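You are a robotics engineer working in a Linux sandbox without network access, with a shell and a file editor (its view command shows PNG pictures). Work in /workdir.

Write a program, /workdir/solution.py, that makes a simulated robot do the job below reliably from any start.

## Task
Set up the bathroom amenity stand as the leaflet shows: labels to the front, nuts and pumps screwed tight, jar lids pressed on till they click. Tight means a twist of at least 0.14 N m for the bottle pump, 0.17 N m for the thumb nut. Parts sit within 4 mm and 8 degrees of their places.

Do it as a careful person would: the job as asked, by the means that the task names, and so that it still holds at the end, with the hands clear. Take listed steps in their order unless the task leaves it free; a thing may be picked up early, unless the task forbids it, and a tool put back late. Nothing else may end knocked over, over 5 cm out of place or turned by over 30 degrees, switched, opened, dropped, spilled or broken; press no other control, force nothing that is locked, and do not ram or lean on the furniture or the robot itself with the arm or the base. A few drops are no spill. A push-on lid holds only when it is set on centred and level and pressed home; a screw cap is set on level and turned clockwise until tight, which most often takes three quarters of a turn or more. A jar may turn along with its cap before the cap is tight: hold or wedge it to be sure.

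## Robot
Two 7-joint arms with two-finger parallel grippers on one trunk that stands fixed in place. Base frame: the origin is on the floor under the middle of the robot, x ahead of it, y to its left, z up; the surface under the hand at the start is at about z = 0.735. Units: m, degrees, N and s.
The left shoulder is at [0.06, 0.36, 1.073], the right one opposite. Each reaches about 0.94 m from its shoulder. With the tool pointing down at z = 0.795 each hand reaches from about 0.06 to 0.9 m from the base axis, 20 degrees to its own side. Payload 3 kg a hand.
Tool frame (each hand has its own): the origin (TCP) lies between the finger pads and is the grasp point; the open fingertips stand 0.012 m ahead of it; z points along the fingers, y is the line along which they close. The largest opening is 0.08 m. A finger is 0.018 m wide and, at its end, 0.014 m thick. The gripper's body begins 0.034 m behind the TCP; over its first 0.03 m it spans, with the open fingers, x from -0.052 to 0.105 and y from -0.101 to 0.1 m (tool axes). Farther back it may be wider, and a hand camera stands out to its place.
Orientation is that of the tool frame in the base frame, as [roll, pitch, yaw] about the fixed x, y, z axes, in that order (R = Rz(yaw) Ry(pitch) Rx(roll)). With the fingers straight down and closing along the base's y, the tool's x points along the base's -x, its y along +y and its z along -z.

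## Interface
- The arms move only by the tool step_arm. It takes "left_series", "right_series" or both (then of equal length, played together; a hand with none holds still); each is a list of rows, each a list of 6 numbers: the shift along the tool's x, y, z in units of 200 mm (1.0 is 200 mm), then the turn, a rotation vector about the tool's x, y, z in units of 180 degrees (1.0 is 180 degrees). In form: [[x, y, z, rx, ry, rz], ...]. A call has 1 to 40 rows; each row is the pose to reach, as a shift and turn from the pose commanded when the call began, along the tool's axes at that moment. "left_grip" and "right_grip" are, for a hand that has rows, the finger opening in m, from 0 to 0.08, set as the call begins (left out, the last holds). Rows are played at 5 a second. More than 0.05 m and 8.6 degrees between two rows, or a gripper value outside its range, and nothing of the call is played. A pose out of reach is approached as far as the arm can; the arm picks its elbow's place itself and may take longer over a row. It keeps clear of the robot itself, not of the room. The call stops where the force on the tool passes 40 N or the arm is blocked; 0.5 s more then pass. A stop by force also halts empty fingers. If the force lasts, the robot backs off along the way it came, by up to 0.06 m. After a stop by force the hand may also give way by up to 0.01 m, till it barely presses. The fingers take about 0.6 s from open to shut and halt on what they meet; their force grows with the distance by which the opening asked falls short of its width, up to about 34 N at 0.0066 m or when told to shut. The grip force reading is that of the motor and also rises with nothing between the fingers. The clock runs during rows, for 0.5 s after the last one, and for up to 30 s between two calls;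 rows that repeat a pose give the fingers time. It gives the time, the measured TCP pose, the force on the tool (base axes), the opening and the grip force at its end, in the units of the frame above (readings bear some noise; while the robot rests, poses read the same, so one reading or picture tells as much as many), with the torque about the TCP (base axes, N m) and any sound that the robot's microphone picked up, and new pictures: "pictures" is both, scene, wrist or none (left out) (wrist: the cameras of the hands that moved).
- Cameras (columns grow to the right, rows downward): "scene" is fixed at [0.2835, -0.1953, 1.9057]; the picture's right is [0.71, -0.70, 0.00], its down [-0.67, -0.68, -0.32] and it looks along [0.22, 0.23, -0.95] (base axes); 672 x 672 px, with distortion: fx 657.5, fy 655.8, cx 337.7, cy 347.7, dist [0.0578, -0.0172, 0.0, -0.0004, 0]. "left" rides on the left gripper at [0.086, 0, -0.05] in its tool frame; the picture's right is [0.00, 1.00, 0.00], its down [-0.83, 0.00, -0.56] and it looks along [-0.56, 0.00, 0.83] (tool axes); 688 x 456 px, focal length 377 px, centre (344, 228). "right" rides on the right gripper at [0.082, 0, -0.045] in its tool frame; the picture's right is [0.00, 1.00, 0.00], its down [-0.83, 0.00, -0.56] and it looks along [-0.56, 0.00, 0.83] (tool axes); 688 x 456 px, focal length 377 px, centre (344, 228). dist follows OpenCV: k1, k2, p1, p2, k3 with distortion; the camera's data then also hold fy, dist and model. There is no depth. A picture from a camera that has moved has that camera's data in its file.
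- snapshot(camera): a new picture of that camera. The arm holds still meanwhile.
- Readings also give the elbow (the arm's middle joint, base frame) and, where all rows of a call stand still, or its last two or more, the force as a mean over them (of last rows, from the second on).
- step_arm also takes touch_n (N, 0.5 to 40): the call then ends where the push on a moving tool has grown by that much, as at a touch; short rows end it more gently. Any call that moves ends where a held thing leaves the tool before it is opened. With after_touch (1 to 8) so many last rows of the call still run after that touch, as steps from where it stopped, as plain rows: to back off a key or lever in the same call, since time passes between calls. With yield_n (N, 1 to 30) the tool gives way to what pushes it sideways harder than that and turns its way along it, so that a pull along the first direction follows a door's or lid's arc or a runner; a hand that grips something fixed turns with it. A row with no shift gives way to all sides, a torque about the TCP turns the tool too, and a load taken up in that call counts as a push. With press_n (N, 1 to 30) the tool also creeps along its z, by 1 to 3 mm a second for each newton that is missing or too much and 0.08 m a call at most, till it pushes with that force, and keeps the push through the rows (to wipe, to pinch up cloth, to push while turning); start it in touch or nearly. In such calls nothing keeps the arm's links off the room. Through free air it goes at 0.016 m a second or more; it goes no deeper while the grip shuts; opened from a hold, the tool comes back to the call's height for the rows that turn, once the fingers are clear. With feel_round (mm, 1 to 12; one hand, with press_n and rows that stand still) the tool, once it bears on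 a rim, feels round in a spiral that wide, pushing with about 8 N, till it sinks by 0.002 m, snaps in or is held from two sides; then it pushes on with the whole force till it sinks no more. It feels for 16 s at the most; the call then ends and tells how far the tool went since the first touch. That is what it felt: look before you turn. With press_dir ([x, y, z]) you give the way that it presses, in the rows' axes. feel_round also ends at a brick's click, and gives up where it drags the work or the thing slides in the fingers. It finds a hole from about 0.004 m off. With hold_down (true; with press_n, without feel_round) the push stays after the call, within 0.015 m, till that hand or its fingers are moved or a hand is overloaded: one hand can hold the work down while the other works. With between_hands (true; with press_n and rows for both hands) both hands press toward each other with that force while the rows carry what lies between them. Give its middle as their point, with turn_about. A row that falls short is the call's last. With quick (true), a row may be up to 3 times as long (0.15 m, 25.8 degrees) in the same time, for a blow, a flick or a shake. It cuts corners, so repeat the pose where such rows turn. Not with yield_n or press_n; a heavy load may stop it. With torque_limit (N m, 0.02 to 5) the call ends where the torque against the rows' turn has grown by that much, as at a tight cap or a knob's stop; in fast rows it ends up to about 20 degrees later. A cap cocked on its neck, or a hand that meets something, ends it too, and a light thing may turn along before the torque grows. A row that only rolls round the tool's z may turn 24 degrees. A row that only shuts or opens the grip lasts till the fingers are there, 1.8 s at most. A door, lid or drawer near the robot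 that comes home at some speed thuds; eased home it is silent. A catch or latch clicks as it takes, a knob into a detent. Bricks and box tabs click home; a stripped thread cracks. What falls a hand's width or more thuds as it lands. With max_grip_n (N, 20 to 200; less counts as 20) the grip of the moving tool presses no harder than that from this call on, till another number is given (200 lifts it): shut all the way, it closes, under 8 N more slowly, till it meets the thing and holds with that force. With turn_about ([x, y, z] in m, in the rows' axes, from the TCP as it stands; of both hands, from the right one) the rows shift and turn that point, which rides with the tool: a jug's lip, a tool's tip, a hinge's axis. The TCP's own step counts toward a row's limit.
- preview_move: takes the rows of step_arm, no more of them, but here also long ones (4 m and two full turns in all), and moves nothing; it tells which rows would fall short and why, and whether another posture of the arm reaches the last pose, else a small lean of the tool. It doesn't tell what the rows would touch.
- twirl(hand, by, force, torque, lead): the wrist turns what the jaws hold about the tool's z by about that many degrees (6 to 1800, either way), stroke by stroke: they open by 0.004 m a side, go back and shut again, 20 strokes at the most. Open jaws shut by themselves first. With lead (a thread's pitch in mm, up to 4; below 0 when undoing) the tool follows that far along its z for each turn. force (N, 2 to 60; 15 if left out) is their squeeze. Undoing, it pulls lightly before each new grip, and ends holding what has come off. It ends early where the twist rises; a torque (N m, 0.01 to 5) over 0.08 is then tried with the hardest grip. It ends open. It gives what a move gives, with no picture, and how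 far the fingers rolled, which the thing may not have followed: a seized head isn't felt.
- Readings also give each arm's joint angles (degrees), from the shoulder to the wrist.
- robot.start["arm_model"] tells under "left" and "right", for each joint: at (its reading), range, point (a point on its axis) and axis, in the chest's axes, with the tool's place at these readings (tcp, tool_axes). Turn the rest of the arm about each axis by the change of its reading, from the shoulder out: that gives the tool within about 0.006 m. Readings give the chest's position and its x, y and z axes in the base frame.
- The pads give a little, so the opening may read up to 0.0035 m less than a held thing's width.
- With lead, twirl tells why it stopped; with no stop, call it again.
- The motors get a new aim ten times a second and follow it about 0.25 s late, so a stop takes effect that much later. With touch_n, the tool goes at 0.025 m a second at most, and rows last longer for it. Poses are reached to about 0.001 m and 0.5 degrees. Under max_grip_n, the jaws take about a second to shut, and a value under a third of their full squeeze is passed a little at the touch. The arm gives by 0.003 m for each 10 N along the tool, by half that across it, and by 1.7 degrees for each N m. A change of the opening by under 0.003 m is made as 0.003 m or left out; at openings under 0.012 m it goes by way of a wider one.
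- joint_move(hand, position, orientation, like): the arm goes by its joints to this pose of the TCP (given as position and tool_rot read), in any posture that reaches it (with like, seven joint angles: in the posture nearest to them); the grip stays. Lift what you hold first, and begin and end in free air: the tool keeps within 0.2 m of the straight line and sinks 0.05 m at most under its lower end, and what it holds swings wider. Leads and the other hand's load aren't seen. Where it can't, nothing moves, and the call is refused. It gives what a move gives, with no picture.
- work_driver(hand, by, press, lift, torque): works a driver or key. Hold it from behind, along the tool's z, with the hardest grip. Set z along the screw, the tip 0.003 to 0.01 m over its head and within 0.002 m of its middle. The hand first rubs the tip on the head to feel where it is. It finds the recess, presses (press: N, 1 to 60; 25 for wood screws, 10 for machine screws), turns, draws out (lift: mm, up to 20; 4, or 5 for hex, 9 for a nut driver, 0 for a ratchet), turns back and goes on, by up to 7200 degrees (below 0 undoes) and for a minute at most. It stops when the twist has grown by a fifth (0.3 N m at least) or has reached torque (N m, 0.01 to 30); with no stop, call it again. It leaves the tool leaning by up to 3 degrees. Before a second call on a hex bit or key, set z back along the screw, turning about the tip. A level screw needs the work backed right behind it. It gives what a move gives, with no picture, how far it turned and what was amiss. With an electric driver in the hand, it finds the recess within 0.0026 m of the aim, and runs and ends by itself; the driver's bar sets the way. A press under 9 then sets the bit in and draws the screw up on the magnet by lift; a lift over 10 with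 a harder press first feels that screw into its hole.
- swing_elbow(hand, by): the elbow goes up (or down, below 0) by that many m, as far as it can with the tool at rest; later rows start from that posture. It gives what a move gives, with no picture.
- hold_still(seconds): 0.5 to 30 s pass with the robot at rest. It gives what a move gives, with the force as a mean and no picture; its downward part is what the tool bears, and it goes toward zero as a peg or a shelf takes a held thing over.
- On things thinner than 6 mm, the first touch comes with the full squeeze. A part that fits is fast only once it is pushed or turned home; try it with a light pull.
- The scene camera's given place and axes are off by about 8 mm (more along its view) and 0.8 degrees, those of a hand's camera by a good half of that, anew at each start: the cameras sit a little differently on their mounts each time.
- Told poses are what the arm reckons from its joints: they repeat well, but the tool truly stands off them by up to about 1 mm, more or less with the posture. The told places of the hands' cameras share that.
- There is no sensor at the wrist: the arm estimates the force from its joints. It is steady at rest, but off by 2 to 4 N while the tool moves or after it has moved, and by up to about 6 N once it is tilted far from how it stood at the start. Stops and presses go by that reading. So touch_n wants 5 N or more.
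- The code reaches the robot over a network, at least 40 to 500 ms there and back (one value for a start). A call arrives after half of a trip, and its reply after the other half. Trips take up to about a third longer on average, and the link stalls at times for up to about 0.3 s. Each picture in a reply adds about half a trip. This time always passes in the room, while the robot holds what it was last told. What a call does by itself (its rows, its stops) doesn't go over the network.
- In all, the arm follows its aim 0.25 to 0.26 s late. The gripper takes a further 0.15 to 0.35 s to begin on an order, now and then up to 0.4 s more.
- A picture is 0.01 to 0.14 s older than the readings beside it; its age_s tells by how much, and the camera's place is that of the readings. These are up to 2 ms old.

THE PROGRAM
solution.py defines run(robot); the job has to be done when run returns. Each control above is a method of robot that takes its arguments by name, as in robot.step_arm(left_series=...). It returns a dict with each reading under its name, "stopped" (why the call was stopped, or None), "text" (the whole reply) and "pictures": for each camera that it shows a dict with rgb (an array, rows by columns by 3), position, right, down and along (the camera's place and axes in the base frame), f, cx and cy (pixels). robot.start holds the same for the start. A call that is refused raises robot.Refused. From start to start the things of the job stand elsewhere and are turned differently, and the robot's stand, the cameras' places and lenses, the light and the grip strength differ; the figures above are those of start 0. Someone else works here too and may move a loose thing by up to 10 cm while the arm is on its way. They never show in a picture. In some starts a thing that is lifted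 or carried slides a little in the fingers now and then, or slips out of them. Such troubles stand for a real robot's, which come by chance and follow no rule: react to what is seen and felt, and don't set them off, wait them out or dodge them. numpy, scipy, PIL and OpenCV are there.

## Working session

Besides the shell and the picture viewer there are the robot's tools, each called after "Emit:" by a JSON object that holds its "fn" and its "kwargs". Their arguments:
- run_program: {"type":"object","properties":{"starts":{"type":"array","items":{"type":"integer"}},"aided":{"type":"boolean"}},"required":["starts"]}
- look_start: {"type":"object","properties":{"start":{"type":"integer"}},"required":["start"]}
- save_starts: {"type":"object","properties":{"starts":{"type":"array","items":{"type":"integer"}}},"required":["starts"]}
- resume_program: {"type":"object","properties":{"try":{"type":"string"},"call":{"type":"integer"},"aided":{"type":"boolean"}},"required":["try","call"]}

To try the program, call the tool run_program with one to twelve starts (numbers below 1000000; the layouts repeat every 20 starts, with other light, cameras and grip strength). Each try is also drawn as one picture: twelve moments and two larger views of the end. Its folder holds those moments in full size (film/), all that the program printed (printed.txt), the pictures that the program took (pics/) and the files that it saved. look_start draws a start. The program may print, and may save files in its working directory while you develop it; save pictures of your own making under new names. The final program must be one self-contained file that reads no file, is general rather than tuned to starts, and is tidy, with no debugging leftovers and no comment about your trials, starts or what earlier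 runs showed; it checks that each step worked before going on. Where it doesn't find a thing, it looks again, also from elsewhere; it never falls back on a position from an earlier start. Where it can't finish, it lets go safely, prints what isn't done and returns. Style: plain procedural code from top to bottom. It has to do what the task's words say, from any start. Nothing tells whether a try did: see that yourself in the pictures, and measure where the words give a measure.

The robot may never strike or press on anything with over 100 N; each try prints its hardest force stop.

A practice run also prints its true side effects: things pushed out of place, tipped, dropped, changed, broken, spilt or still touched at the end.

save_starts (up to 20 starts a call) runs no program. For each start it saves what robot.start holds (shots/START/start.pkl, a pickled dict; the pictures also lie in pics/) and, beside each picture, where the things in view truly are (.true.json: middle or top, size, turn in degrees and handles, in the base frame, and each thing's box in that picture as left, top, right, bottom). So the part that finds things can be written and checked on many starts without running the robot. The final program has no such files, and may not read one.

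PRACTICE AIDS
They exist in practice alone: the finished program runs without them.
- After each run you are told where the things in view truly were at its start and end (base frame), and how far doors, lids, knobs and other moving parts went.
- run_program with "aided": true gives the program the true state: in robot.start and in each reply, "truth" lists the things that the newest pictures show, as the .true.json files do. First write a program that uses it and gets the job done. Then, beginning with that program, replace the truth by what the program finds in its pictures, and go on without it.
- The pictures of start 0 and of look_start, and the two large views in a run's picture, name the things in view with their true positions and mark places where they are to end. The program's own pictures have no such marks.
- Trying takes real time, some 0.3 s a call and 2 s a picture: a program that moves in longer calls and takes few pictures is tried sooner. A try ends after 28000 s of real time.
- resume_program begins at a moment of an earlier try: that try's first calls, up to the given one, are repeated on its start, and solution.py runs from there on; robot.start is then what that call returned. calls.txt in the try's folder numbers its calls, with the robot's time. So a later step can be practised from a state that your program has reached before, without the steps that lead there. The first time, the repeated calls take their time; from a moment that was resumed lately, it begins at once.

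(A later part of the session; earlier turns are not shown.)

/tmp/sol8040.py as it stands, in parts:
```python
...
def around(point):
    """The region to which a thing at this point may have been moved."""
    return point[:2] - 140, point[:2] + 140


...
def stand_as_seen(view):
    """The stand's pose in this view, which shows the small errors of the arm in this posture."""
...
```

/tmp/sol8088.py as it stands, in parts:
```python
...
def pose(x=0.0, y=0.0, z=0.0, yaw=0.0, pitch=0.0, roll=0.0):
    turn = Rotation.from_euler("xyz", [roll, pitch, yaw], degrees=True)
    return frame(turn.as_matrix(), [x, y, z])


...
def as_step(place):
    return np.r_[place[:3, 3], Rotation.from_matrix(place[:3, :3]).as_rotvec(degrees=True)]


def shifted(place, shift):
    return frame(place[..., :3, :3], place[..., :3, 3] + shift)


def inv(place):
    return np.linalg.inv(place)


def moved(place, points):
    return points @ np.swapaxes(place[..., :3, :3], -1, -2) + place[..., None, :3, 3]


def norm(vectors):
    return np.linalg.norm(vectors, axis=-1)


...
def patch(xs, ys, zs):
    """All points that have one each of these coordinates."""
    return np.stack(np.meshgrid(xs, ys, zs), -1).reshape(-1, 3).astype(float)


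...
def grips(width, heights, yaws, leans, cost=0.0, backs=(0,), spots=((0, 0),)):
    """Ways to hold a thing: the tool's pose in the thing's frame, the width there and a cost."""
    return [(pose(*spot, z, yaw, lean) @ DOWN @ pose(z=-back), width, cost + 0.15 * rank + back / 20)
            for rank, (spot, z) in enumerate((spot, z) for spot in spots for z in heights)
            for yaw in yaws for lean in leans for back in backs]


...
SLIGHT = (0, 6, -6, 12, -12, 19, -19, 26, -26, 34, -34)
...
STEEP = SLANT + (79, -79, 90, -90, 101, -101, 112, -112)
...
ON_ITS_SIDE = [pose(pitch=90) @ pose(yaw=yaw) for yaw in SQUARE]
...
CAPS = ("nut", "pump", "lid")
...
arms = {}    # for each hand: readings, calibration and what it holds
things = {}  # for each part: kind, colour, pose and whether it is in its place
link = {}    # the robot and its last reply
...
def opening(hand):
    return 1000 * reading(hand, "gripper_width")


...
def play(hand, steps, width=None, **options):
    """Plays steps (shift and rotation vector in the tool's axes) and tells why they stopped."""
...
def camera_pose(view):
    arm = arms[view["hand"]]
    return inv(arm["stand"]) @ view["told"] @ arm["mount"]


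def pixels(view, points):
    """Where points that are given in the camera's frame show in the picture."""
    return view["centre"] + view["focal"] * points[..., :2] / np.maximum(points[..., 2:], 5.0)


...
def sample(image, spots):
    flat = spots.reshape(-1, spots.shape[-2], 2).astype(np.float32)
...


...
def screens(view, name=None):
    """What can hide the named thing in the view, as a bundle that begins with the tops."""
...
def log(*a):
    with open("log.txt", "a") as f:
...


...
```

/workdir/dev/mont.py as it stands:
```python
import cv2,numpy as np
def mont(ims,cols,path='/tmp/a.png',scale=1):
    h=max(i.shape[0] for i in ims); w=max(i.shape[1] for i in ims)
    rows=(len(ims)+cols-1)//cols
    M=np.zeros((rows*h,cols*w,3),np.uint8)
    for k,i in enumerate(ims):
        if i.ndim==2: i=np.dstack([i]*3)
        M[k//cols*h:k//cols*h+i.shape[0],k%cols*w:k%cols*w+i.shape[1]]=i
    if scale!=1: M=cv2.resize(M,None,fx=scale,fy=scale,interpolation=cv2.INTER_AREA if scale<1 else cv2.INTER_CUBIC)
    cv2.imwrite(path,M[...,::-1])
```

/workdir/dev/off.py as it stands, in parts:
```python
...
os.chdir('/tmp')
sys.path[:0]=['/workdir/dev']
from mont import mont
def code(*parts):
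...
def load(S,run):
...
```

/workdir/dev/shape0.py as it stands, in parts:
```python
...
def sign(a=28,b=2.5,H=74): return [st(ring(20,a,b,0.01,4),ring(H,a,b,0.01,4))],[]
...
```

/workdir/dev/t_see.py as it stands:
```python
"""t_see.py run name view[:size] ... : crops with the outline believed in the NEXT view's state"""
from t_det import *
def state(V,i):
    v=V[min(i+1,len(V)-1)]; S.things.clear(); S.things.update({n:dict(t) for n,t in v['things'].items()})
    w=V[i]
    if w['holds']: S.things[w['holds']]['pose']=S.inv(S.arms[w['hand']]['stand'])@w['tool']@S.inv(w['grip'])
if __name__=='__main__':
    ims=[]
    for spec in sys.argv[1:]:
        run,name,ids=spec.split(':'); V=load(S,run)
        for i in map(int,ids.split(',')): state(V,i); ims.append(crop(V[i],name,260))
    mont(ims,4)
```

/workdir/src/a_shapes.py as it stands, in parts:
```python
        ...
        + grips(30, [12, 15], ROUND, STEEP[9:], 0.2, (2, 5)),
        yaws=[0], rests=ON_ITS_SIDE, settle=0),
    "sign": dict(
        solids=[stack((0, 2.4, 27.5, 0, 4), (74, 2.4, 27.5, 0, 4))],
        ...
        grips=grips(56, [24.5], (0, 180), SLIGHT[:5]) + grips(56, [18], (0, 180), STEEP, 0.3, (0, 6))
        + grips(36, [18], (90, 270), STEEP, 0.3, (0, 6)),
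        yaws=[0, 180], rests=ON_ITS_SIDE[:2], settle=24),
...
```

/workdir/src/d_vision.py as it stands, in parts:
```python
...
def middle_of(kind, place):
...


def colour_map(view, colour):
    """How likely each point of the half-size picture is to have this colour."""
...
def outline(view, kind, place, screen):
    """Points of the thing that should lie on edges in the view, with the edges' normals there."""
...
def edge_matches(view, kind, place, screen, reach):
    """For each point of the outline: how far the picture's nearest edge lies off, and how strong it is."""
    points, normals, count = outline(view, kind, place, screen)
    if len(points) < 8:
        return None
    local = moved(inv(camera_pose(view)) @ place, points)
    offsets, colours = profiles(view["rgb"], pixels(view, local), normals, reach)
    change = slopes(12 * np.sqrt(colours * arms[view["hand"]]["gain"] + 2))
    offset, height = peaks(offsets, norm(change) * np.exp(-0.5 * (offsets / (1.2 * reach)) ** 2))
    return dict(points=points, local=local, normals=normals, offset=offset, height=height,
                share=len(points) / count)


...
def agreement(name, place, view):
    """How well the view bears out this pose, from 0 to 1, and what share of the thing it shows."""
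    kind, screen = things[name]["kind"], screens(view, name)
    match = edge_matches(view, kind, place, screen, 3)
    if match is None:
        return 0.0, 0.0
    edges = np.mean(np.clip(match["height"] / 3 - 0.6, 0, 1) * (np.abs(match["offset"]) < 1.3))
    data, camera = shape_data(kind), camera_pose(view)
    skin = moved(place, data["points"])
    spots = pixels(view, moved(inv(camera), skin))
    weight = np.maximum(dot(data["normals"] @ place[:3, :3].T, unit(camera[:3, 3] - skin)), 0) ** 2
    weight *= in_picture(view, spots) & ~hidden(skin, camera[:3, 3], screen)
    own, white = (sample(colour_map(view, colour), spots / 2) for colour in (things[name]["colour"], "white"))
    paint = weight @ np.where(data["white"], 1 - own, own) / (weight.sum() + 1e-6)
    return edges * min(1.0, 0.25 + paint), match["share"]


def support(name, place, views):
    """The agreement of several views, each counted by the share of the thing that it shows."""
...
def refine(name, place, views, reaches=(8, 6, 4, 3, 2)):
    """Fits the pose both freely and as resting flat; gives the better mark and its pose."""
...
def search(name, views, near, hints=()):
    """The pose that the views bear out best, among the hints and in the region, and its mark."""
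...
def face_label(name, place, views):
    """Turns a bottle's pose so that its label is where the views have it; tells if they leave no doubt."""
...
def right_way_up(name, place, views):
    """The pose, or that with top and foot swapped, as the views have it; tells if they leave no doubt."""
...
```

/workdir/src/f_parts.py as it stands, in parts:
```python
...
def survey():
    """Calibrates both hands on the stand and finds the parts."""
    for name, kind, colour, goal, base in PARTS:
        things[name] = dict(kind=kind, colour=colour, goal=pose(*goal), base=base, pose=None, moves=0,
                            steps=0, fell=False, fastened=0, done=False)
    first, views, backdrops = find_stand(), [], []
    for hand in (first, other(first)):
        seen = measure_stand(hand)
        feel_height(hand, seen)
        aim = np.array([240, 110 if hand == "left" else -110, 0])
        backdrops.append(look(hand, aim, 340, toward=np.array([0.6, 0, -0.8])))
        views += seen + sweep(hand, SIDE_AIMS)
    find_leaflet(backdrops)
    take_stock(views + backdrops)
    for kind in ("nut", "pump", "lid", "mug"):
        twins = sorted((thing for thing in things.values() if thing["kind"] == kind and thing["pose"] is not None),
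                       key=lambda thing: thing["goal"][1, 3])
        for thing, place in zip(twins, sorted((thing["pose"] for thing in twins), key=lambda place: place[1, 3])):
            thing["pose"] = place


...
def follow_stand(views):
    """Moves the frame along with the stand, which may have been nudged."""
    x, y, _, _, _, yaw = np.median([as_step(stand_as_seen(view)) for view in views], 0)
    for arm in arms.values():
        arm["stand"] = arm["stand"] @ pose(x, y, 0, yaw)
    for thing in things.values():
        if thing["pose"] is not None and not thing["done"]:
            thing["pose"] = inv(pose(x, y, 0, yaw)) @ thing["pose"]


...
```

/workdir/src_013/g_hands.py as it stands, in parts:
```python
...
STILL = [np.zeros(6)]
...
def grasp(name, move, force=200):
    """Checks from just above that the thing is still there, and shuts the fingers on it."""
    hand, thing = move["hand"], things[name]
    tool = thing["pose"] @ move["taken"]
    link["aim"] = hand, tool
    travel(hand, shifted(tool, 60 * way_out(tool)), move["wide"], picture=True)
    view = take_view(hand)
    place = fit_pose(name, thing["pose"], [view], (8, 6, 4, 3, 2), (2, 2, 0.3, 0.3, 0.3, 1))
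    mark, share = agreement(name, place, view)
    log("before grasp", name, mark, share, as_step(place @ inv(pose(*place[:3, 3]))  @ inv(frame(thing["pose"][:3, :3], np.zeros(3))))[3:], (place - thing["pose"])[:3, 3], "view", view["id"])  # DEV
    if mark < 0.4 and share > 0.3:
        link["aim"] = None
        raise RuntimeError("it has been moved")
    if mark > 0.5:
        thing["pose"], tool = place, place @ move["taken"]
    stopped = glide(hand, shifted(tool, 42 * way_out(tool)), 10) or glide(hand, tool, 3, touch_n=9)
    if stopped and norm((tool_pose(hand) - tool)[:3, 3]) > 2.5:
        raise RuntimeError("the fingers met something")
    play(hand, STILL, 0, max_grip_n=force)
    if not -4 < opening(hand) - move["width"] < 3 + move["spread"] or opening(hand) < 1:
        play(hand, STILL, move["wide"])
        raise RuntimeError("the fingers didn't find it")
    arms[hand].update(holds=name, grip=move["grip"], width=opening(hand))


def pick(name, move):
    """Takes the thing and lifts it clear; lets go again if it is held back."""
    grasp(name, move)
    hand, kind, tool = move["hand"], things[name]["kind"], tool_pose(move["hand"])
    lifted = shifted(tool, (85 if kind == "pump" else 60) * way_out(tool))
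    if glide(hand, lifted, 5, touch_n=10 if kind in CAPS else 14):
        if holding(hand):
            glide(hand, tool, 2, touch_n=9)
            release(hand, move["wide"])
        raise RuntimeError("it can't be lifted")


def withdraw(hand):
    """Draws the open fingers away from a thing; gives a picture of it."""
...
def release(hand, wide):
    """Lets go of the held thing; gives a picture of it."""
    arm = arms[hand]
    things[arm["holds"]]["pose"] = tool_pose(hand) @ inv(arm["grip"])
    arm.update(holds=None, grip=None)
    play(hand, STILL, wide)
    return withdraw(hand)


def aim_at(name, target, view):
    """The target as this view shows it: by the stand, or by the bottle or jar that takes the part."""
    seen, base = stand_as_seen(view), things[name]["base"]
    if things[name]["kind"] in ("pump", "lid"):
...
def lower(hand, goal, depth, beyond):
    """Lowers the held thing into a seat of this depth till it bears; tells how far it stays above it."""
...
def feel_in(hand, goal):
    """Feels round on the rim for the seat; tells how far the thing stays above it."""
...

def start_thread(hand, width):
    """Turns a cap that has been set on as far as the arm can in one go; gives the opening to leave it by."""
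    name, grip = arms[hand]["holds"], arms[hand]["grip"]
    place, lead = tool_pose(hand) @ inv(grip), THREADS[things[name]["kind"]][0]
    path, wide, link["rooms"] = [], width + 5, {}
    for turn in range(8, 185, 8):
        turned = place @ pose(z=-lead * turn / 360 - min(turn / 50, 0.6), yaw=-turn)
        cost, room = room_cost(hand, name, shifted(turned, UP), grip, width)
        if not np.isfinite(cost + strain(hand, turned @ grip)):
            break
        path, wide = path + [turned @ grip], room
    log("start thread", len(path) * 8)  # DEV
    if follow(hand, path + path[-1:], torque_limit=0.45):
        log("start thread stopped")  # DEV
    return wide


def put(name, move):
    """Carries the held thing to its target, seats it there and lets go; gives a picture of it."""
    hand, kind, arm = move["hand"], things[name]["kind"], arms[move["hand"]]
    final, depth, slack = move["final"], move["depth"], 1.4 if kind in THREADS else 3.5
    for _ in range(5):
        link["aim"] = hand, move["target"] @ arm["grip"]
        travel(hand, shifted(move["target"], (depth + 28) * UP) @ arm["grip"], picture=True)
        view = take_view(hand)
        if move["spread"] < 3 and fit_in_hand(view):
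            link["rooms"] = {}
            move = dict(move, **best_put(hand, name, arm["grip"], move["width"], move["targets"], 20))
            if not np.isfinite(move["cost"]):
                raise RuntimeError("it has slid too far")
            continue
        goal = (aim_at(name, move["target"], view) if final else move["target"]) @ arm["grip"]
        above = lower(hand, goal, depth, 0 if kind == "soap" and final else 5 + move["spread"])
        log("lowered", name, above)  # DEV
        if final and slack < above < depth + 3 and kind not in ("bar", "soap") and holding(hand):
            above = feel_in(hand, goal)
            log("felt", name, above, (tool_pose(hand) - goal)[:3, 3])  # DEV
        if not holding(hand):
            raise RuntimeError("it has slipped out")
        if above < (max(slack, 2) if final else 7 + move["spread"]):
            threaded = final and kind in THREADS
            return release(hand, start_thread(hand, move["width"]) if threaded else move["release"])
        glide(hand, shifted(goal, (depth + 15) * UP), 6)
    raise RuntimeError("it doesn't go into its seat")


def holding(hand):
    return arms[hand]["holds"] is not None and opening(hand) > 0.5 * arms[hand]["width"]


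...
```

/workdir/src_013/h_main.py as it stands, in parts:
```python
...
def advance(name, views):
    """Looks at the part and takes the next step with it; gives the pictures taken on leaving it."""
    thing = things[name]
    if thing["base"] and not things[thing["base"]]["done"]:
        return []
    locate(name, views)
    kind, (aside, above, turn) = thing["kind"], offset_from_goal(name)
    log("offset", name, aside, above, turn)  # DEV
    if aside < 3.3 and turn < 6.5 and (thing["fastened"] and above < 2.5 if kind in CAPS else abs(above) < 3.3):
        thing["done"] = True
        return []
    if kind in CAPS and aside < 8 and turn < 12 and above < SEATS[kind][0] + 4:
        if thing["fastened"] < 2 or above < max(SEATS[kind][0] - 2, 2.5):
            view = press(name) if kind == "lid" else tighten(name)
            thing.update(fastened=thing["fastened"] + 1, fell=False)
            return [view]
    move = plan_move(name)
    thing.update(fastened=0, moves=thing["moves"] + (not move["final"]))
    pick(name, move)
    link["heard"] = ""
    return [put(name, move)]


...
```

```bash
cd /workdir/dev; cat > /tmp/e2.py <<'EOF'
import sys; sys.path.insert(0,'/workdir/dev'); from ed import *
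sub('f','''    x, y, _, _, _, yaw = np.median([as_step(stand_as_seen(view)) for view in views], 0)
''','''    drift = np.median([as_step(stand_as_seen(view)) for view in views], 0)[[0, 1, 5]]
    x, y, yaw = np.sign(drift) * np.maximum(np.abs(drift) - [0.5, 0.5, 0.1], 0)
''')
sub('f','''steps=0, fell=False, fastened=0, done=False)''','''steps=0, fell=False, fastened=0, doubted=np.full(3, np.inf), done=False)''')
sub('h','''    if aside < 3.3 and turn < 6.5 and (thing["fastened"] and above < 2.5 if kind in CAPS else abs(above) < 3.3):
''','''    seated = thing["fastened"] and above < 2.5 if kind in CAPS else abs(above) < 3.3
    if seated and turn < 6.5 and aside < (3.3 if kind == "soap" else 8):
''')
sub('a','''        + grips(36, [18], (90, 270), STEEP, 0.3, (0, 6)),''','''        + grips(36, [18], (90, 270), STEEP, 0.3, (0, 6)) + grips(55, [29.5], (0, 180), SLIGHT[:5], 2.0),''')
sub('a','''        yaws=[0], rests=ON_ITS_SIDE, settle=0),
    "sign"''','''        yaws=[-4], rests=ON_ITS_SIDE, settle=0),
    "sign"''')
sub('g','''    if mark < 0.4 and share > 0.3:
        link["aim"] = None
''','''    if mark < 0.35 and share > 0.3 and norm(thing["pose"][:3, 3] - thing["doubted"]) > 3:
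        thing["doubted"], link["aim"] = thing["pose"][:3, 3], None
''')
sub('g','''touch_n=10 if kind in CAPS else 14):
        if holding(hand):''','''touch_n=10 if kind in CAPS else 14):
        play(hand, STILL * 5)
        if holding(hand):''')
sub('g','''    play(hand, STILL, wide)
    return withdraw(hand)


def aim_at''','''    play(hand, STILL, wide)
    if opening(hand) < min(wide, 80) - 5:
        play(hand, STILL, opening(hand) - 4)
    return withdraw(hand)


def aim_at''')
sub('g','''opening(hand) > 0.5 * arms[hand]["width"]''','''opening(hand) > min(0.5 * arms[hand]["width"], 4)''')
sub('g','''def start_thread(''','''def probe(hand, goal, depth):
    """Tries the seat again at points round the goal; tells how far the thing stays above it."""
    for yaw in (180, 0, 120, 300, 240, 60):
        above = lower(hand, shifted(goal, 1.7 * pose(yaw=yaw)[:3, 0]), depth, 5)
        if above < depth - 3 or not holding(hand):
            break
    return above


def start_thread(''')
sub('g','''            above = feel_in(hand, goal)
''','''            if norm(arm["grip"][:2, 3]) < 20:
                above = feel_in(hand, goal)
            elif above > depth - 3:
                above = probe(hand, goal, depth)
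''')
EOF
python /tmp/e2.py; cat t_noz.py off.py t_loc.py; grep -n "pump" ../runs/013_start122/log.txt | grep -E "located|before grasp|in hand|plan" | cut -c1-170
```

```text
from t_see import *
import re
from scipy.optimize import minimize
def noz(a,z0,z1,r,L): return S.moved(S.pose(0,0,(z0+z1)/2,pitch=-90),S.stack((5,(z1-z0)/2,a,r,16),(L-.6,(z1-z0)/2,a,r,16),(L,(z1-z0)/2-.6,a-.6,max(r-.6,0),16)))
D=[]
for run in('012_start154','012_start104','012_start112','012_start120','012_start141'):
    V=load(S,run); A={h:dict(a) for h,a in S.arms.items()}
    for l in open(f'/workdir/runs/{run}/log.txt'):
        m=re.match(r'located (.*pump) [\d.]+ True \d \[(.*?)\] views \[(.*)\]',l)
        if m:
            x=np.array(m[2].split(),float)
            if x[0]>140 and abs(x[2]-90)<1:
                vs=[V[int(i)] for i in m[3].split(',')]; state(V,vs[-1]['id'])
                for v in vs: v['rgb']
                D.append((A,m[1],S.pose(*x[:3]),vs,[S.screens(v,m[1]) for v in vs],dict(S.things)))
print(len(D))
def cost(p,show=False):
    S.KINDS['pump']['solids'][2]=noz(*p); e=[]
    for A,n,pl,vs,sc,T in D:
        S.arms.update(A)
        for v,s in zip(vs,sc):
            m=S.edge_matches(v,'pump',pl,s,4); k=(m['points'][:,0]<-12)&(m['points'][:,2]>25)&(m['height']>5); e+=list(m['offset'][k])
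    e=np.array(e); return np.mean(np.log(1+(e/.5)**2))
r=minimize(cost,[3.2,31.5,36.5,1.5,25],method='Nelder-Mead',options=dict(maxfev=150,initial_simplex=np.array([3.2,31.5,36.5,1.5,25])+np.vstack([np.zeros(5),np.diag([-.6,-1,-1,.7,.8])])))
print(r.x,r.fun,cost([3.5,30.5,37,0,25])); cost(r.x)
for A,n,pl,vs,sc,T in D:
    S.arms.update(A); S.things.update(T); print([round(S.as_step(S.refine(n,pl@S.pose(yaw=y),vs)[1])[5],1) for y in(-6,0,6)],end=' ')
import sys,pickle,cv2,json,glob,numpy as np,importlib.util,os
os.chdir('/tmp')
sys.path[:0]=['/workdir/dev']
from mont import mont
def code(*parts):
    src=''.join(open(f).read() for p in parts for f in sorted(glob.glob(f'/workdir/src/{p}*.py')))+open('/workdir/src/z_dev.py').read()
    f=f'/tmp/sol{os.getpid()}.py'; open(f,'w').write(src); spec=importlib.util.spec_from_file_location('sol',f); m=importlib.util.module_from_spec(spec); spec.loader.exec_module(m); return m
def load(S,run):
    d=pickle.load(open(f'/workdir/runs/{run}/views.pkl','rb')); S.arms.clear(); S.arms.update(d['arms']); S.things.clear(); S.things.update(d['things'])
    return [Lazy(v) for v in d['views']]
class Lazy(dict):
    def __missing__(v,k):
        if k=='load': return (None,None)
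        if k=='raw': return cv2.imdecode(v['png'],1)
        if k=='rgb':
            v['rgb']=cv2.GaussianBlur(v['raw'].astype(np.float32),(0,0),0.7); return v['rgb']
        raise KeyError(k)
NAMES={'tooth mug':'mug','cotton bud jar':'jar_b','cotton pad jar':'jar_p','soap dish':'dish','shampoo bottle':'bottle_o','shower gel bottle':'bottle_g','body lotion bottle':'bottle_p','thumb nut':'nut','soap bar':'soap','small sign':'sign','locking bar':'bar','bottle pump':'pump','jar lid':'lid'}
MID=dict(mug=39,jar=26,dish=12,bottle=51,nut=8.5,soap=13,sign=37,bar=4,pump=-18,lid=8.75)
def truth(s):
    T={}
    for f in sorted(glob.glob(f'/workdir/shots/{s%20}/pics/*.true.json')):
        for o in json.load(open(f))['things']:
            if o['name'] in NAMES: T[(o['name'],tuple(o['centre']))]=o
    bar=[k[1] for k in T if k[0]=='locking bar']; pm=[k[1] for k in T if k[0]=='small sign']
    o0=np.r_[np.array(bar[0][:2])-[.155,0] if bar else np.array(pm[0][:2])-[.035,-.405],.735]
    L=[(NAMES[k[0]],(np.array(k[1])-o0)*1e3+([5,0,0] if 'pump' in k[0] else 0),o['yaw']+90,o['tilt']) for k,o in T.items() if k[0]!='jar lid']
    return L+[('lid',np.array([-60,y,17.75]),0,0) for y in(-245,-320)]
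"""t_loc.py run pattern [fell]: redo the logged locates with the present code"""
from off import *
import re,time
S=code(*'abcdef'); L=[]; S.log=lambda *a:L.append(a)
run,pat=sys.argv[1:3]; V=load(S,run); G={p[0]:p for p in S.PARTS}
for line in open(f'/workdir/runs/{run}/log.txt'):
    m=re.match(r'located (.*?) (-?[\d.]+) (True|False) \d+ (.*) views \[(.*)\]',line)
    if not m or not re.search(pat,m[1]): continue
    n=m[1]; ids=list(map(int,m[5].split(','))); W=[V[i] for i in ids]
    S.things.clear(); S.things.update({k:dict(t,colour=G[k][2],goal=S.pose(*G[k][3]),fell=len(sys.argv)>3) for k,t in W[-1]['things'].items()})
    t=S.things[n]; t0=time.time(); L.clear()
    if t['pose'] is None: continue
    mark,p=S.search(n,W,S.around(S.middle_of(t['kind'],t['pose'])),[t['pose']]); sure=None
    if mark>.45: p,sure=S.turned_right(n,p,W)
    old=np.array(m[4].strip('[]').split(),float) if m[4]!='None' else None
    print(n,ids,'old',m[2],None if old is None else old.round(1),'new',round(mark,2),sure,None if p is None else S.as_step(p).round(1),[l[2:] for l in L if l[0]=='way up'] or '',f'{time.time()-t0:.1f}s',flush=True)
    for v in W: v.pop('rgb',0); v.pop('colours',0); v.pop('root',0)
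597:located shampoo pump 0.845 True 2 [143.9  383.65  89.9    0.    -0.   -12.35] views [90, 91]
599:plan shampoo pump left final 0.911 grip [ 0.   0.  17.5  0.   0.  45. ] askew [0. 0. 0.] 30 48 48 to [ 45.  107.  116.5   0.    0.    0. ]
602:before grasp shampoo pump 0.759 0.778 [ 0.1  -0.05  0.13] [ 0.16  0.05 -0.19] view 92
609:in hand shampoo pump 0.749 0.749 [ 0.07 -0.1   0.06 -0.01 -0.27  0.06] view 93
626:located shampoo pump 0.886 True 2 [  45.11  107.94  114.66    0.      0.   -162.06] views [94, 95]
633:before grasp shampoo pump 0.947 0.781 [-0.04 -0.02  1.04] [ 0.04  0.02 -0.1 ] view 96
679:located shampoo pump 0.761 True 2 [ 45.05 106.7  107.03  -0.    -0.    29.35] views [97, 98]
688:located shower gel pump 0.862 True 2 [144.86 322.92  89.85  -0.    -0.     0.92] views [99, 100]
690:plan shower gel pump left final 0.92 grip [  0.    0.   17.5   0.    0.  -30. ] askew [0. 0. 0.] 30 48 48 to [ 45.   42.  116.5   0.    0.    0. ]
693:before grasp shower gel pump 0.895 0.754 [ 0.01  0.09 -0.2 ] [ 0.03 -0.35 -0.03] view 101
700:in hand shower gel pump 0.893 0.893 [0.2  0.45 0.05 0.05 0.27 0.5 ] view 102
716:located shower gel pump 0.92 True 2 [ 44.74  42.1  114.19  -0.01   0.   175.74] views [103, 104]
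723:before grasp shower gel pump 0.939 0.781 [-0.02  0.05  0.32] [0.48 0.02 0.05] view 105
768:located shower gel pump 0.834 True 2 [ 44.99  41.83 107.27   0.    -0.     3.91] views [106, 107]
778:located body lotion pump 0.852 True 2 [145.06 260.9   89.77   0.    -0.    -0.04] views [108, 109]
780:plan body lotion pump left final 1.482 grip [   0.     0.    17.5   -0.    -0.  -135. ] askew [0. 0. 0.] 30 48 48 to [ 45.  -23.  116.5   0.    0.    0. ]
783:before grasp body lotion pump 0.92 0.783 [-0.02 -0.    0.32] [-0.39 -0.13 -0.16] view 110
791:in hand body lotion pump 0.934 0.934 [-0.07  0.05  0.04 -0.2  -0.39  0.19] view 111
805:located body lotion pump 0.874 True 2 [ 45.8  -22.42 115.02   0.    -0.   -86.75] views [112, 113]
814:before grasp body lotion pump 0.897 0.795 [-0.06 -0.05 -0.56] [ 0.22 -0.11  0.08] view 114
860:located body lotion pump 0.805 True 2 [ 45.26 -23.08 106.82  -0.    -0.     3.51] views [115, 116]
```

```bash
cd /workdir/dev; cat > /tmp/e3.py <<'EOF'
import sys; sys.path.insert(0,'/workdir/dev'); from ed import *
fn('d','turned_right','''
def nozzle_shown(place, view):
    """How black the view is where this pose has a pump's nozzle."""
    spots = pixels(view, moved(inv(camera_pose(view)) @ place, patch(range(-23, -14, 2), (-1.5, 1.5), 33)))
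    return np.mean(sample(colour_map(view, "black"), spots / 2))


def turned_right(name, place, views):
    """Settles the turns and shifts that hardly change a thing's outline; tells if the views leave no doubt."""
    kind = things[name]["kind"]
    if kind == "bottle":
        return face_label(name, place, views)
    if kind == "pump":
        choices = [place @ pose(yaw=yaw) for yaw in range(0, 360, 6)]
        marks = [support(name, choice, views) + 0.3 * np.mean([nozzle_shown(choice, view) for view in views])
                 for choice in choices]
        return refine(name, choices[np.argmax(marks)], views, (3, 2))[1], True
    if kind == "bar":
        best = max((place @ pose(y=y) for y in (0, -65, 65)), key=lambda choice: support(name, choice, views))
        return refine(name, best, views)[1], True
    if kind != "soap" and (things[name]["fell"] or place[2, 2] < 0.7):
        return right_way_up(name, place, views)
    return place, True
''')
EOF
python /tmp/e3.py; export OMP_NUM_THREADS=1; (python t_loc.py 013_start122 pump; python t_loc.py 013_start123 pump) > /tmp/o1.txt 2>&1 & (python t_loc.py 013_start136 pump; python t_loc.py 013_start138 pump) > /tmp/o2.txt 2>&1; wait; cat /tmp/o1.txt /tmp/o2.txt | sed 's/  */ /g' | cut -c1-170
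```

```text
shampoo pump [90, 91] old 0.845 [143.9 383.6 89.9 0. -0. -12.4] new 0.84 True [141.9 382.4 89.9 0. -0. 27.6] 0.8s
shampoo pump [94, 95] old 0.886 [ 45.1 107.9 114.7 0. 0. -162.1] new 0.89 True [ 43. 106.7 114.6 -0. -0. -162.2] 0.8s
shampoo pump [97, 98] old 0.761 [ 45. 106.7 107. -0. -0. 29.4] new 0.76 True [ 42.9 106.3 107. 0. -0. -91.7] 0.9s
shower gel pump [99, 100] old 0.862 [144.9 322.9 89.8 -0. -0. 0.9] new 0.86 True [142.8 322.4 89.9 -0. -0. -95.2] 0.8s
shower gel pump [103, 104] old 0.92 [ 44.7 42.1 114.2 -0. 0. 175.7] new 0.92 True [ 42.6 41.5 114.2 -0. 0. 175.7] 1.2s
shower gel pump [106, 107] old 0.834 [ 45. 41.8 107.3 0. -0. 3.9] new 0.83 True [ 42.9 41.2 107.2 0. -0. 3.9] 0.9s
body lotion pump [108, 109] old 0.852 [145.1 260.9 89.8 0. -0. -0. ] new 0.85 True [142.9 260.3 89.8 -0. -0. -95.9] 0.8s
body lotion pump [112, 113] old 0.874 [ 45.8 -22.4 115. 0. -0. -86.8] new 0.87 True [ 43.5 -23.1 115. -0. -0. -86.7] 0.9s
body lotion pump [115, 116] old 0.805 [ 45.3 -23.1 106.8 -0. -0. 3.5] new 0.8 True [ 43.1 -23.7 106.8 -0. -0. 3.4] 0.9s
shampoo pump [75, 76] old 0.942 [143.6 384.6 89.8 0. -0. 0. ] new 0.94 True [141.3 381.4 89.9 0. -0. 15.3] 0.8s
shampoo pump [79, 80] old 0.845 [ 45.4 107.7 114.7 0. -0. -87.5] new 0.84 True [ 42.9 104.7 114.7 0. -0. -87.5] 0.9s
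shampoo pump [82, 83] old 0.846 [ 44.5 106.5 106.9 -0. -0. 5.6] new 0.84 True [ 42.5 104.1 106.9 -0. -0. 5.6] 0.9s
shower gel pump [84, 85] old 0.821 [144.2 322.5 89.7 0. -0. -1.3] new 0.81 True [141.6 319.8 89.8 0. -0. -17.1] 0.8s
shower gel pump [88, 89] old 0.832 [ 44.9 42.5 114.9 0. -0. -71.2] new 0.83 True [ 42.2 39.7 114.9 0. -0. -71.1] 0.9s
shower gel pump [91, 92] old 0.794 [ 44.6 41.8 106.9 0. -0. 0.4] new 0.78 True [ 42.2 39.5 106.8 0. -0. 0.3] 0.9s
body lotion pump [93, 94] old 0.892 [144. 260.4 89.8 0. -0. 1. ] new 0.89 True [141.5 257.7 89.8 0. -0. 1. ] 0.8s
body lotion pump [97, 98] old 0.816 [ 45.4 -22.6 115.7 0. 0. -39.5] new 0.82 True [ 42.8 -25.2 115.7 -0. 0. -39.6] 0.9s
body lotion pump [100, 101] old 0.865 [ 45.4 -22.9 106.9 -0. -0. 4.7] new 0.87 True [ 42.8 -25.4 106.9 -0. -0. 4.8] 0.9s
shampoo pump [90, 91] old 0.913 [142.3 386.6 89.8 0. -0. 0.7] new 0.91 True [140.5 384.3 89.8 0. -0. 56.8] 0.8s
shampoo pump [94, 95] old 0.79 [ 45.4 107.4 114.8 -0. 0. -79.2] new 0.79 True [ 43.5 105.1 114.8 0. -0. -79.2] 0.9s
shampoo pump [97, 98] old 0.809 [ 45.1 107.2 107. -0. -0. 3.3] new 0.8 True [ 43.2 105.1 107. -0. -0. 3.3] 0.9s
shower gel pump [99, 100] old 0.816 [143. 324.4 89.7 -0. 0. -0.2] new 0.82 True [141.1 322.5 89.7 0. 0. -15.2] 0.8s
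shower gel pump [103, 104] old 0.835 [ 44.8 42.2 114.3 -0. 0. 174.7] new 0.84 True [ 42.8 40.3 114.3 -0. 0. 174.7] 0.9s
shower gel pump [106, 107] old 0.776 [ 44.9 41.9 106.9 0. -0. 6.7] new 0.77 True [ 43.1 39.8 106.8 -0. -0. 6.7] 0.9s
body lotion pump [108, 109] old 0.837 [143.4 262.5 89.7 0. -0. 0. ] new 0.83 True [141.4 260.3 89.7 0. -0. -15.5] 0.9s
body lotion pump [112, 113] old 0.818 [ 45.4 -22.8 115.1 0. -0. -87.3] new 0.81 True [ 43.3 -25. 115.1 0. -0. -87.3] 0.9s
body lotion pump [115, 116] old 0.771 [ 45.2 -23.5 107. -0. -0. 2.3] new 0.77 True [ 43.1 -25.6 107. 0. 0. 2.3] 1.0s
shampoo pump [79, 80] old 1.013 [144. 385. 89.8 -0. -0. 0.5] new 1.01 True [140.5 384.5 89.8 -0. -0. 0.6] 0.8s
shampoo pump [83, 84] old 0.937 [ 45.7 107.4 114.8 0. 0. -175.5] new 0.94 True [ 42.1 106.9 114.8 0. 0. -175.5] 0.9s
shampoo pump [86, 87] old 0.856 [ 45.3 107. 107.2 0. -0. 6.6] new 0.86 True [ 42. 106.5 107.2 0. -0. 6.5] 0.9s
shower gel pump [88, 89] old 0.947 [143.7 323.3 89.9 -0. 0. -0.4] new 0.95 True [140.5 322.7 89.9 0. -0. -0.5] 0.8s
shower gel pump [92, 93] old 0.877 [ 46. 42.5 115.2 0. 0. -87.4] new 0.81 True [ 42.6 42. 115.2 0. 0. -87.4] 0.8s
shower gel pump [95, 96] old 0.864 [ 45.2 41.9 107.4 -0. -0. 3. ] new 0.86 True [ 41.9 41.5 107.3 -0. -0. 3. ] 0.8s
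body lotion pump [97, 98] old 0.91 [143.7 261.5 89.8 0. -0. -0. ] new 0.91 True [140.7 260.7 89.8 -0. -0. -14.4] 0.7s
body lotion pump [101, 102] old 0.771 [ 45.4 -22.9 115.9 0. 0. -46.8] new 0.77 True [ 42.1 -23.6 115.8 0. 0. -46.8] 0.8s
body lotion pump [104, 105] old 0.731 [ 44.7 -23.4 106.5 0. -0. 4.5] new 0.73 True [ 41.4 -23.8 106.5 0. 0. 4.5] 0.8s
```

```bash
cd /workdir/dev; cat t_see.py | head -40; cat > /tmp/n.py <<'EOF'
import sys; sys.path.insert(0,'/workdir/dev')
from off import *
S=code(*'abcdef'); S.log=lambda *a:None
V=load(S,'013_start122'); tiles=[]
for i,p in ((90,(141.9,382.4,90)),(91,(141.9,382.4,90)),(92,(141.9,382.4,90)),(97,(42.9,106.3,107)),(98,(42.9,106.3,107)),(99,(142.8,322.4,90)),(100,(142.8,322.4,90)),(101,(142.8,322.4,90))):
    v=V[i]; c=S.pixels(v,S.moved(S.inv(S.camera_pose(v)),np.array([p])+[0,0,25]))[0].astype(int); r=75
    im=cv2.copyMakeBorder(v['raw'],r,r,r,r,0)[c[1]:c[1]+2*r,c[0]:c[0]+2*r]
    im=(255*(im/255)**.6).astype(np.uint8); tiles.append(cv2.resize(im[...,::-1],None,fx=2,fy=2))
cv2.imwrite('/tmp/a.png',np.vstack([np.hstack(tiles[:4]),np.hstack(tiles[4:])]))
EOF
python /tmp/n.py
```

```text
"""t_see.py run name view[:size] ... : crops with the outline believed in the NEXT view's state"""
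from t_det import *
def state(V,i):
    v=V[min(i+1,len(V)-1)]; S.things.clear(); S.things.update({n:dict(t) for n,t in v['things'].items()})
    w=V[i]
    if w['holds']: S.things[w['holds']]['pose']=S.inv(S.arms[w['hand']]['stand'])@w['tool']@S.inv(w['grip'])
if __name__=='__main__':
    ims=[]
    for spec in sys.argv[1:]:
        run,name,ids=spec.split(':'); V=load(S,run)
        for i in map(int,ids.split(',')): state(V,i); ims.append(crop(V[i],name,260))
    mont(ims,4)
```

View /tmp/a.png

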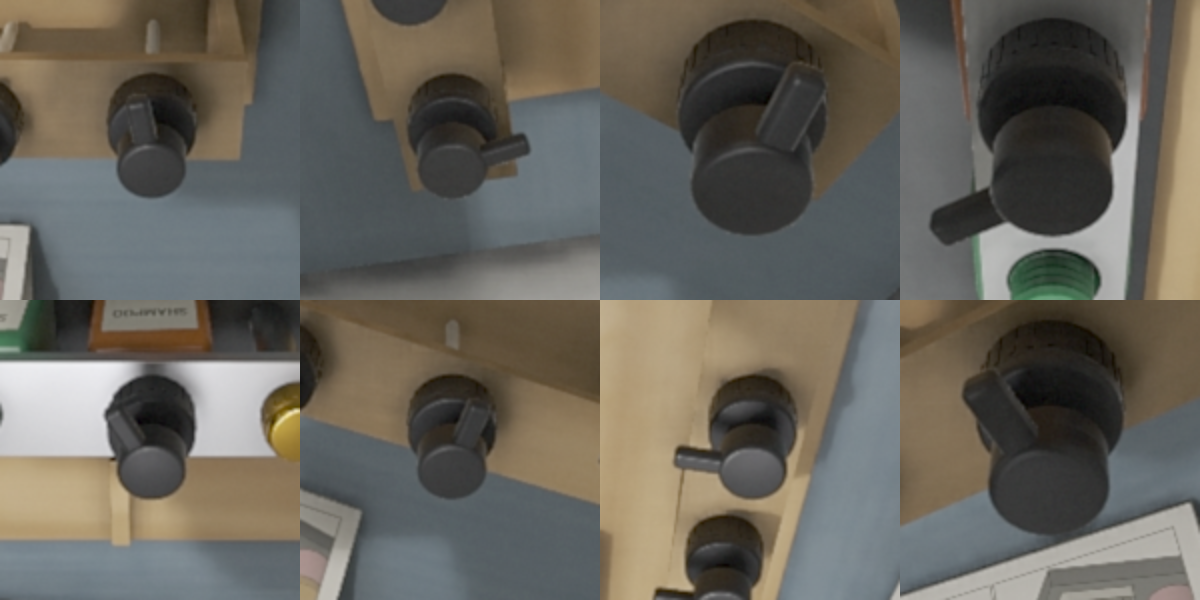

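```bash
cd /workdir/dev; cat > /tmp/e3.py <<'EOF'
import sys; sys.path.insert(0,'/workdir/dev'); from ed import *
fn('d','nozzle_shown','''
def nozzle_shown(place, view):
    """How much blacker the view is on a pump's nozzle than on either side of it."""
    points = moved(inv(camera_pose(view)) @ place, patch(range(-23, -14, 2), (-6.5, -1.5, 1.5, 6.5), 33))
    black = sample(colour_map(view, "black"), pixels(view, points) / 2).reshape(4, -1).mean(1)
    return black[1:3].mean() - black[[0, 3]].max()
''')
sub('d','''support(name, choice, views) + 0.3 * np.mean([nozzle_shown(choice, view) for view in views])''','''support(name, choice, views) + 0.3 * max(nozzle_shown(choice, view) for view in views)''')
EOF
python /tmp/e3.py; export OMP_NUM_THREADS=1; (python t_loc.py 013_start122 pump; python t_loc.py 013_start123 pump;python t_loc.py 012_start104 pump; python t_loc.py 012_start120 pump) > /tmp/o1.txt 2>&1 & (python t_loc.py 013_start136 pump; python t_loc.py 013_start138 pump; python t_loc.py 013_start135 pump; python t_loc.py 013_start139 pump) > /tmp/o2.txt 2>&1; wait; cat /tmp/o1.txt /tmp/o2.txt | sed 's/  */ /g' | python -c "
import sys,re
for l in sys.stdin:
    m=re.findall(r'(-?[\d.]+) ?\]',l); print(m[1:3],end=' ')"
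```

```text
['-12.4', '27.6'] ['-162.1', '-162.2'] ['29.4', '29.3'] ['0.9', '1.'] ['175.7', '175.7'] ['3.9', '3.9'] ['-0.', '-0.'] ['-86.8', '-86.7'] ['3.5', '3.4'] ['0.', '15.3'] ['-87.5', '-87.5'] ['5.6', '5.6'] ['-1.3', '-17.1'] ['-71.2', '-71.1'] ['0.4', '0.3'] ['1.', '1.'] ['-39.5', '-39.6'] ['4.7', '4.8'] ['4.2', '1.1'] ['-94.8', '-90.5'] ['-155.5', '-3.'] ['-3.7', '0.6'] ['-177.9', '-180.'] ['159.8', '2.3'] ['-4.2', '0.7'] ['176.4', '-177.9'] ['167.4', '10.1'] ['6.7', '0.5'] ['171.8', '72.4'] ['115.', '-3.2'] ['-5.1', '-0.5'] ['-89.', '-82.1'] ['-164.1', '4.'] ['-4.', '0.5'] ['-176.4', '178.8'] ['137.8', '4.8'] ['0.7', '0.7'] ['-79.2', '-79.2'] ['3.3', '3.3'] ['-0.2', '-92.5'] ['174.7', '174.7'] ['6.7', '6.7'] ['0.', '0.1'] ['-87.3', '-87.3'] ['2.3', '2.3'] ['0.5', '0.6'] ['-175.5', '-175.5'] ['6.6', '6.5'] ['-0.4', '-0.5'] ['-87.4', '-87.4'] ['3.', '3.'] ['-0.', '-0.2'] ['-46.8', '-46.8'] ['4.5', '4.5'] ['0.1', '0.1'] ['-175.9', '-87.9'] ['6.', '6.'] ['1.', '1.'] ['-106.6', '-106.7'] ['2.', '-23.8'] ['1.1', '22.'] ['-41.5', '-39.6'] ['5.8', '5.8'] ['-0.6', '-0.5'] ['174.6', '174.7'] ['3.2', '3.4'] ['-1.5', '-1.4'] ['-87.9', '-87.9'] ['4.2', '4.3'] ['-1.4', '-1.4'] ['177.9', '177.9'] ['6.', '6.'] 
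```

```bash
cd /workdir/dev; cat > /tmp/n.py <<'EOF'
import sys; sys.path.insert(0,'/workdir/dev')
from off import *
S=code(*'abcdef'); S.log=lambda *a:None; G={p[0]:p for p in S.PARTS}
np.set_printoptions(precision=2,suppress=True,linewidth=200)
tiles=[]
for run,n,ids in (('013_start123','shampoo pump',(75,76)),('013_start122','shampoo pump',(90,91)),('013_start136','shower gel pump',(99,100))):
    V=load(S,run); W=[V[i] for i in ids]
    S.things.clear(); S.things.update({k:dict(t,colour=G[k][2],goal=S.pose(*G[k][3])) for k,t in W[-1]['things'].items()}); t=S.things[n]
    mark,p=S.search(n,W,S.around(S.middle_of('pump',t['pose'])),[t['pose']]); print(S.as_step(t['pose']),S.as_step(p))
    ys=list(range(-30,31,6))+[-92]
    for v in W:
        print(np.array([S.agreement(n,S.pose(*p[:3,3],y),v)[0] for y in ys])); print('   ',np.array([S.nozzle_shown(S.pose(*p[:3,3],y),v) for y in ys]))
        c=S.pixels(v,S.moved(S.inv(S.camera_pose(v)),p[None,:3,3]+[0,0,25]))[0].astype(int); r=50
        im=cv2.copyMakeBorder(v['raw'],r,r,r,r,0)[c[1]:c[1]+2*r,c[0]:c[0]+2*r]; im=cv2.resize((255*(im/255)**.6).astype(np.uint8)[...,::-1],None,fx=4,fy=4)
        pts=S.outline(v,'pump',S.pose(*p[:3,3]),S.screens(v,n))[0]
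        for q in S.pixels(v,S.moved(S.inv(S.camera_pose(v))@S.pose(*p[:3,3]),pts)): cv2.circle(im,tuple(((q-c+r+.5)*4).astype(int).tolist()),1,(0,0,255),-1)
        tiles.append(im)
cv2.imwrite('/tmp/a.png',np.vstack([np.hstack(tiles[::2]),np.hstack(tiles[1::2])]))
EOF
python /tmp/n.py
```

```text
[143.66 384.73  89.64   0.    -0.     0.11] [141.42 381.38  89.84   0.    -0.     0.  ]
[0.75 0.73 0.75 0.78 0.77 0.76 0.77 0.77 0.78 0.78 0.71 0.59]
    [ 0.29  0.18 -0.12 -0.24 -0.53 -0.55 -0.61 -0.14  0.02  0.28  0.19 -0.01]
[0.66 0.71 0.74 0.78 0.77 0.88 0.74 0.79 0.82 0.82 0.87 0.63]
    [-0.49 -0.5  -0.33 -0.33 -0.14  0.    0.01 -0.04 -0.06 -0.03  0.03 -0.  ]
[144.85 385.59  89.89   0.     0.     0.02] [141.93 382.41  89.9    0.    -0.   -12.32]
[0.74 0.75 0.72 0.74 0.75 0.71 0.72 0.74 0.72 0.75 0.74 0.52]
    [-0.    0.07  0.04 -0.01 -0.06 -0.21 -0.5  -0.6  -0.55 -0.13  0.16 -0.  ]
[0.6  0.58 0.64 0.7  0.59 0.69 0.69 0.82 0.67 0.68 0.73 0.59]
    [-0.06 -0.17 -0.12 -0.18 -0.24 -0.47 -0.24  0.   -0.02 -0.02 -0.1  -0.  ]
[143.19 324.21  89.72   0.     0.     1.19] [141.1  322.45  89.69  -0.    -0.    -0.14]
[0.63 0.7  0.77 0.77 0.78 0.76 0.76 0.75 0.79 0.8  0.79 0.61]
    [-0.5  -0.07  0.28  0.15 -0.23 -0.46 -0.42  0.    0.27  0.34  0.12 -0.  ]
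[0.53 0.54 0.56 0.55 0.52 0.64 0.48 0.5  0.45 0.44 0.44 0.67]
    [-0.52 -0.29  0.01  0.26  0.28  0.13 -0.11 -0.51 -0.07 -0.01 -0.    0.44]
```

View /tmp/a.png

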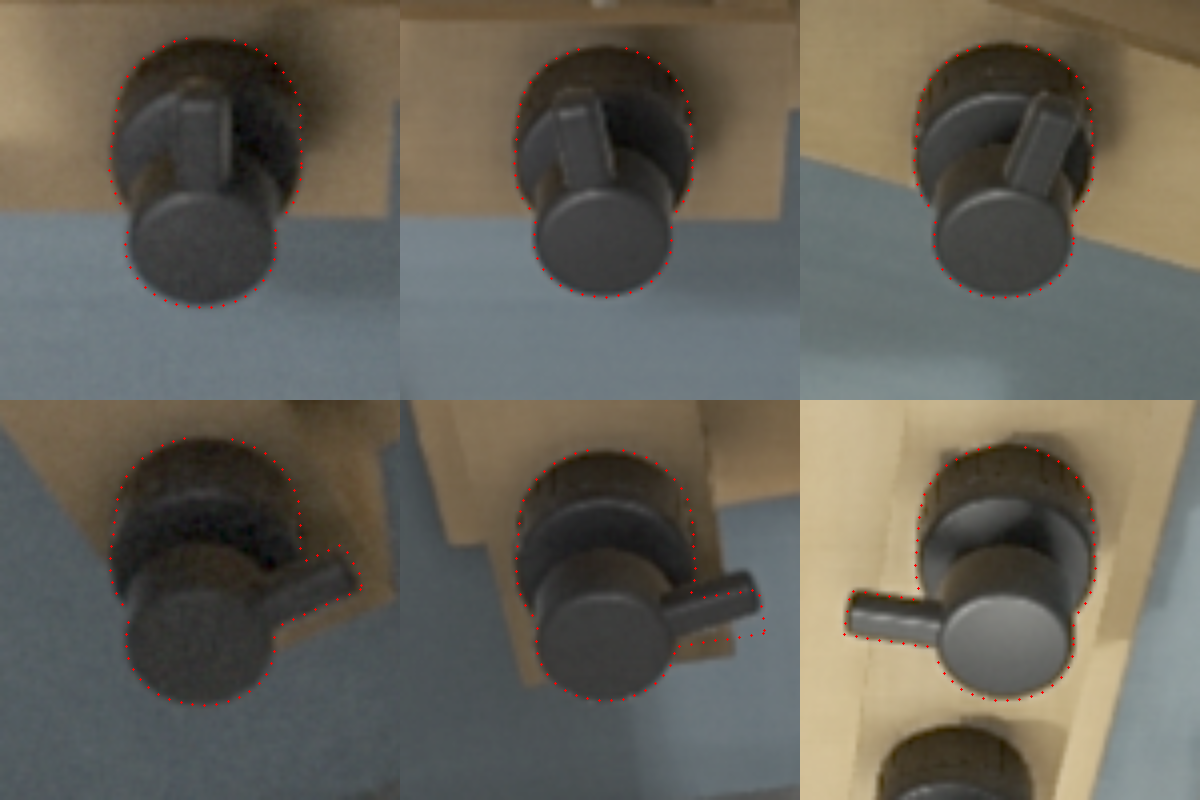

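```bash
cd /workdir/dev; cat > /tmp/e3.py <<'EOF'
import sys; sys.path.insert(0,'/workdir/dev'); from ed import *
fn('d','nozzle_shown','''
def nozzle_shown(name, place, view):
    """How many more points of a pump's nozzle lie on edges in the view than off them."""
    match = edge_matches(view, "pump", place, screens(view, name), 3)
    return (2 * match["hits"] - 1)[norm(match["points"][:, :2]) > 15.5].sum() if match else 0
''')
sub('d','''        choices = [place @ pose(yaw=yaw) for yaw in range(0, 360, 6)]
        marks = [support(name, choice, views) + 0.3 * max(nozzle_shown(choice, view) for view in views)
                 for choice in choices]
        return refine(name, choices[np.argmax(marks)], views, (3, 2))[1], True
''','''        choices = [place @ pose(yaw=yaw) for yaw in range(0, 360, 3)]
        marks = [sum(nozzle_shown(name, choice, view) for view in views) for choice in choices]
        log("nozzle", max(marks))  # DEV
        return refine(name, choices[np.argmax(marks)], views, (3, 2))[1], max(marks) > 4
''')
sub('d','''                share=len(points) / count)''','''                hits=np.clip(height / 3 - 0.6, 0, 1) * (np.abs(offset) < 1.3), share=len(points) / count)''')
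sub('d','''    edges = np.mean(np.clip(match["height"] / 3 - 0.6, 0, 1) * (np.abs(match["offset"]) < 1.3))
''','')
sub('d','''    own, white = (sample(colour_map(view, colour), spots / 2) for colour in (things[name]["colour"], "white"))
    paint = weight''','''    own = sample(colour_map(view, things[name]["colour"]), spots / 2)
    paint = weight''')
sub('d','return edges * min(1.0, 0.25 + paint), match["share"]','return match["hits"].mean() * min(1.0, 0.25 + paint), match["share"]')
EOF
python /tmp/e3.py; sed -i "s/if l\[0\]=='way up'\]/if l[0]=='way up'] or [round(float(l[1])) for l in L if l[0]=='nozzle']/" t_loc.py; export OMP_NUM_THREADS=1; (python t_loc.py 013_start122 pump; python t_loc.py 013_start123 pump;python t_loc.py 012_start104 pump; python t_loc.py 012_start120 pump) > /tmp/o1.txt 2>&1 & (python t_loc.py 013_start136 pump; python t_loc.py 013_start138 pump; python t_loc.py 013_start135 pump; python t_loc.py 013_start139 pump) > /tmp/o2.txt 2>&1; wait; cat /tmp/o1.txt /tmp/o2.txt | sed 's/  */ /g' | python -c "
import sys,re
for l in sys.stdin:
    m=re.findall(r'(-?[\d.]+) ?\]',l); print(*m[1:4],end=' | ')"; tail -1 /tmp/o1.txt
```

```text
-12.4 9.8 13 | -162.1 -162.2 10 | 29.4 29.4 21 | 0.9 1. 14 | 175.7 175.7 11 | 3.9 3.9 24 | -0. -0. 14 | -86.8 -86.7 19 | 3.5 3.4 29 | 0. -8.8 7 | -87.5 -87.5 23 | 5.6 5.6 27 | -1.3 -1.3 15 | -71.2 -71.1 21 | 0.4 0.3 25 | 1. 1. 10 | -39.5 -39.6 17 | 4.7 4.8 26 | 4.2 0.1 8 | -94.8 -90.5 19 | -155.5 -3. 24 | -3.7 0.6 24 | -177.9 -180. 13 | 159.8 2.3 24 | -4.2 0.7 14 | 176.4 -177.9 21 | 167.4 10. 17 | 6.7 0.5 13 | 171.8 177. 26 | 115. -3.2 21 | -5.1 -0.5 14 | -89. -82.1 33 | -164.1 4. 21 | -4. 0.5 25 | -176.4 178.8 10 | 137.8 4.8 27 | 0.7 0.7 10 | -79.2 -79.2 26 | 3.3 3.3 24 | -0.2 -0.2 13 | 174.7 174.7 10 | 6.7 6.7 24 |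 0. 0.1 13 | -87.3 -87.3 22 | 2.3 2.3 27 | 0.5 0.6 13 | -175.5 -175.5 24 | 6.6 6.5 25 | -0.4 -0.5 14 | -87.4 -87.4 14 | 3. 3. 25 | -0. -0.2 12 | -46.8 -46.8 14 | 4.5 4.5 27 | 0.1 0.1 14 | -175.9 -176. 3 | 6. 6.1 24 | 1. 1. 13 | -106.6 -106.7 17 | 2. 2. 25 | 1.1 1.1 7 | -41.5 -39.6 2 | 5.8 5.8 24 | -0.6 -0.5 10 | 174.6 174.7 24 | 3.2 3.4 26 | -1.5 -1.4 14 | -87.9 -87.9 33 | 4.2 4.3 26 | -1.4 -1.4 14 | 177.9 177.9 24 | 6. 6. 25 | body lotion pump [174, 175] old 0.667 [ 45.2 -22.  107.   -0.    0.  137.8] new 0.68 True [ 45.2 -22.  107.   -0.   -0.    4.8] [27] 1.0s
```

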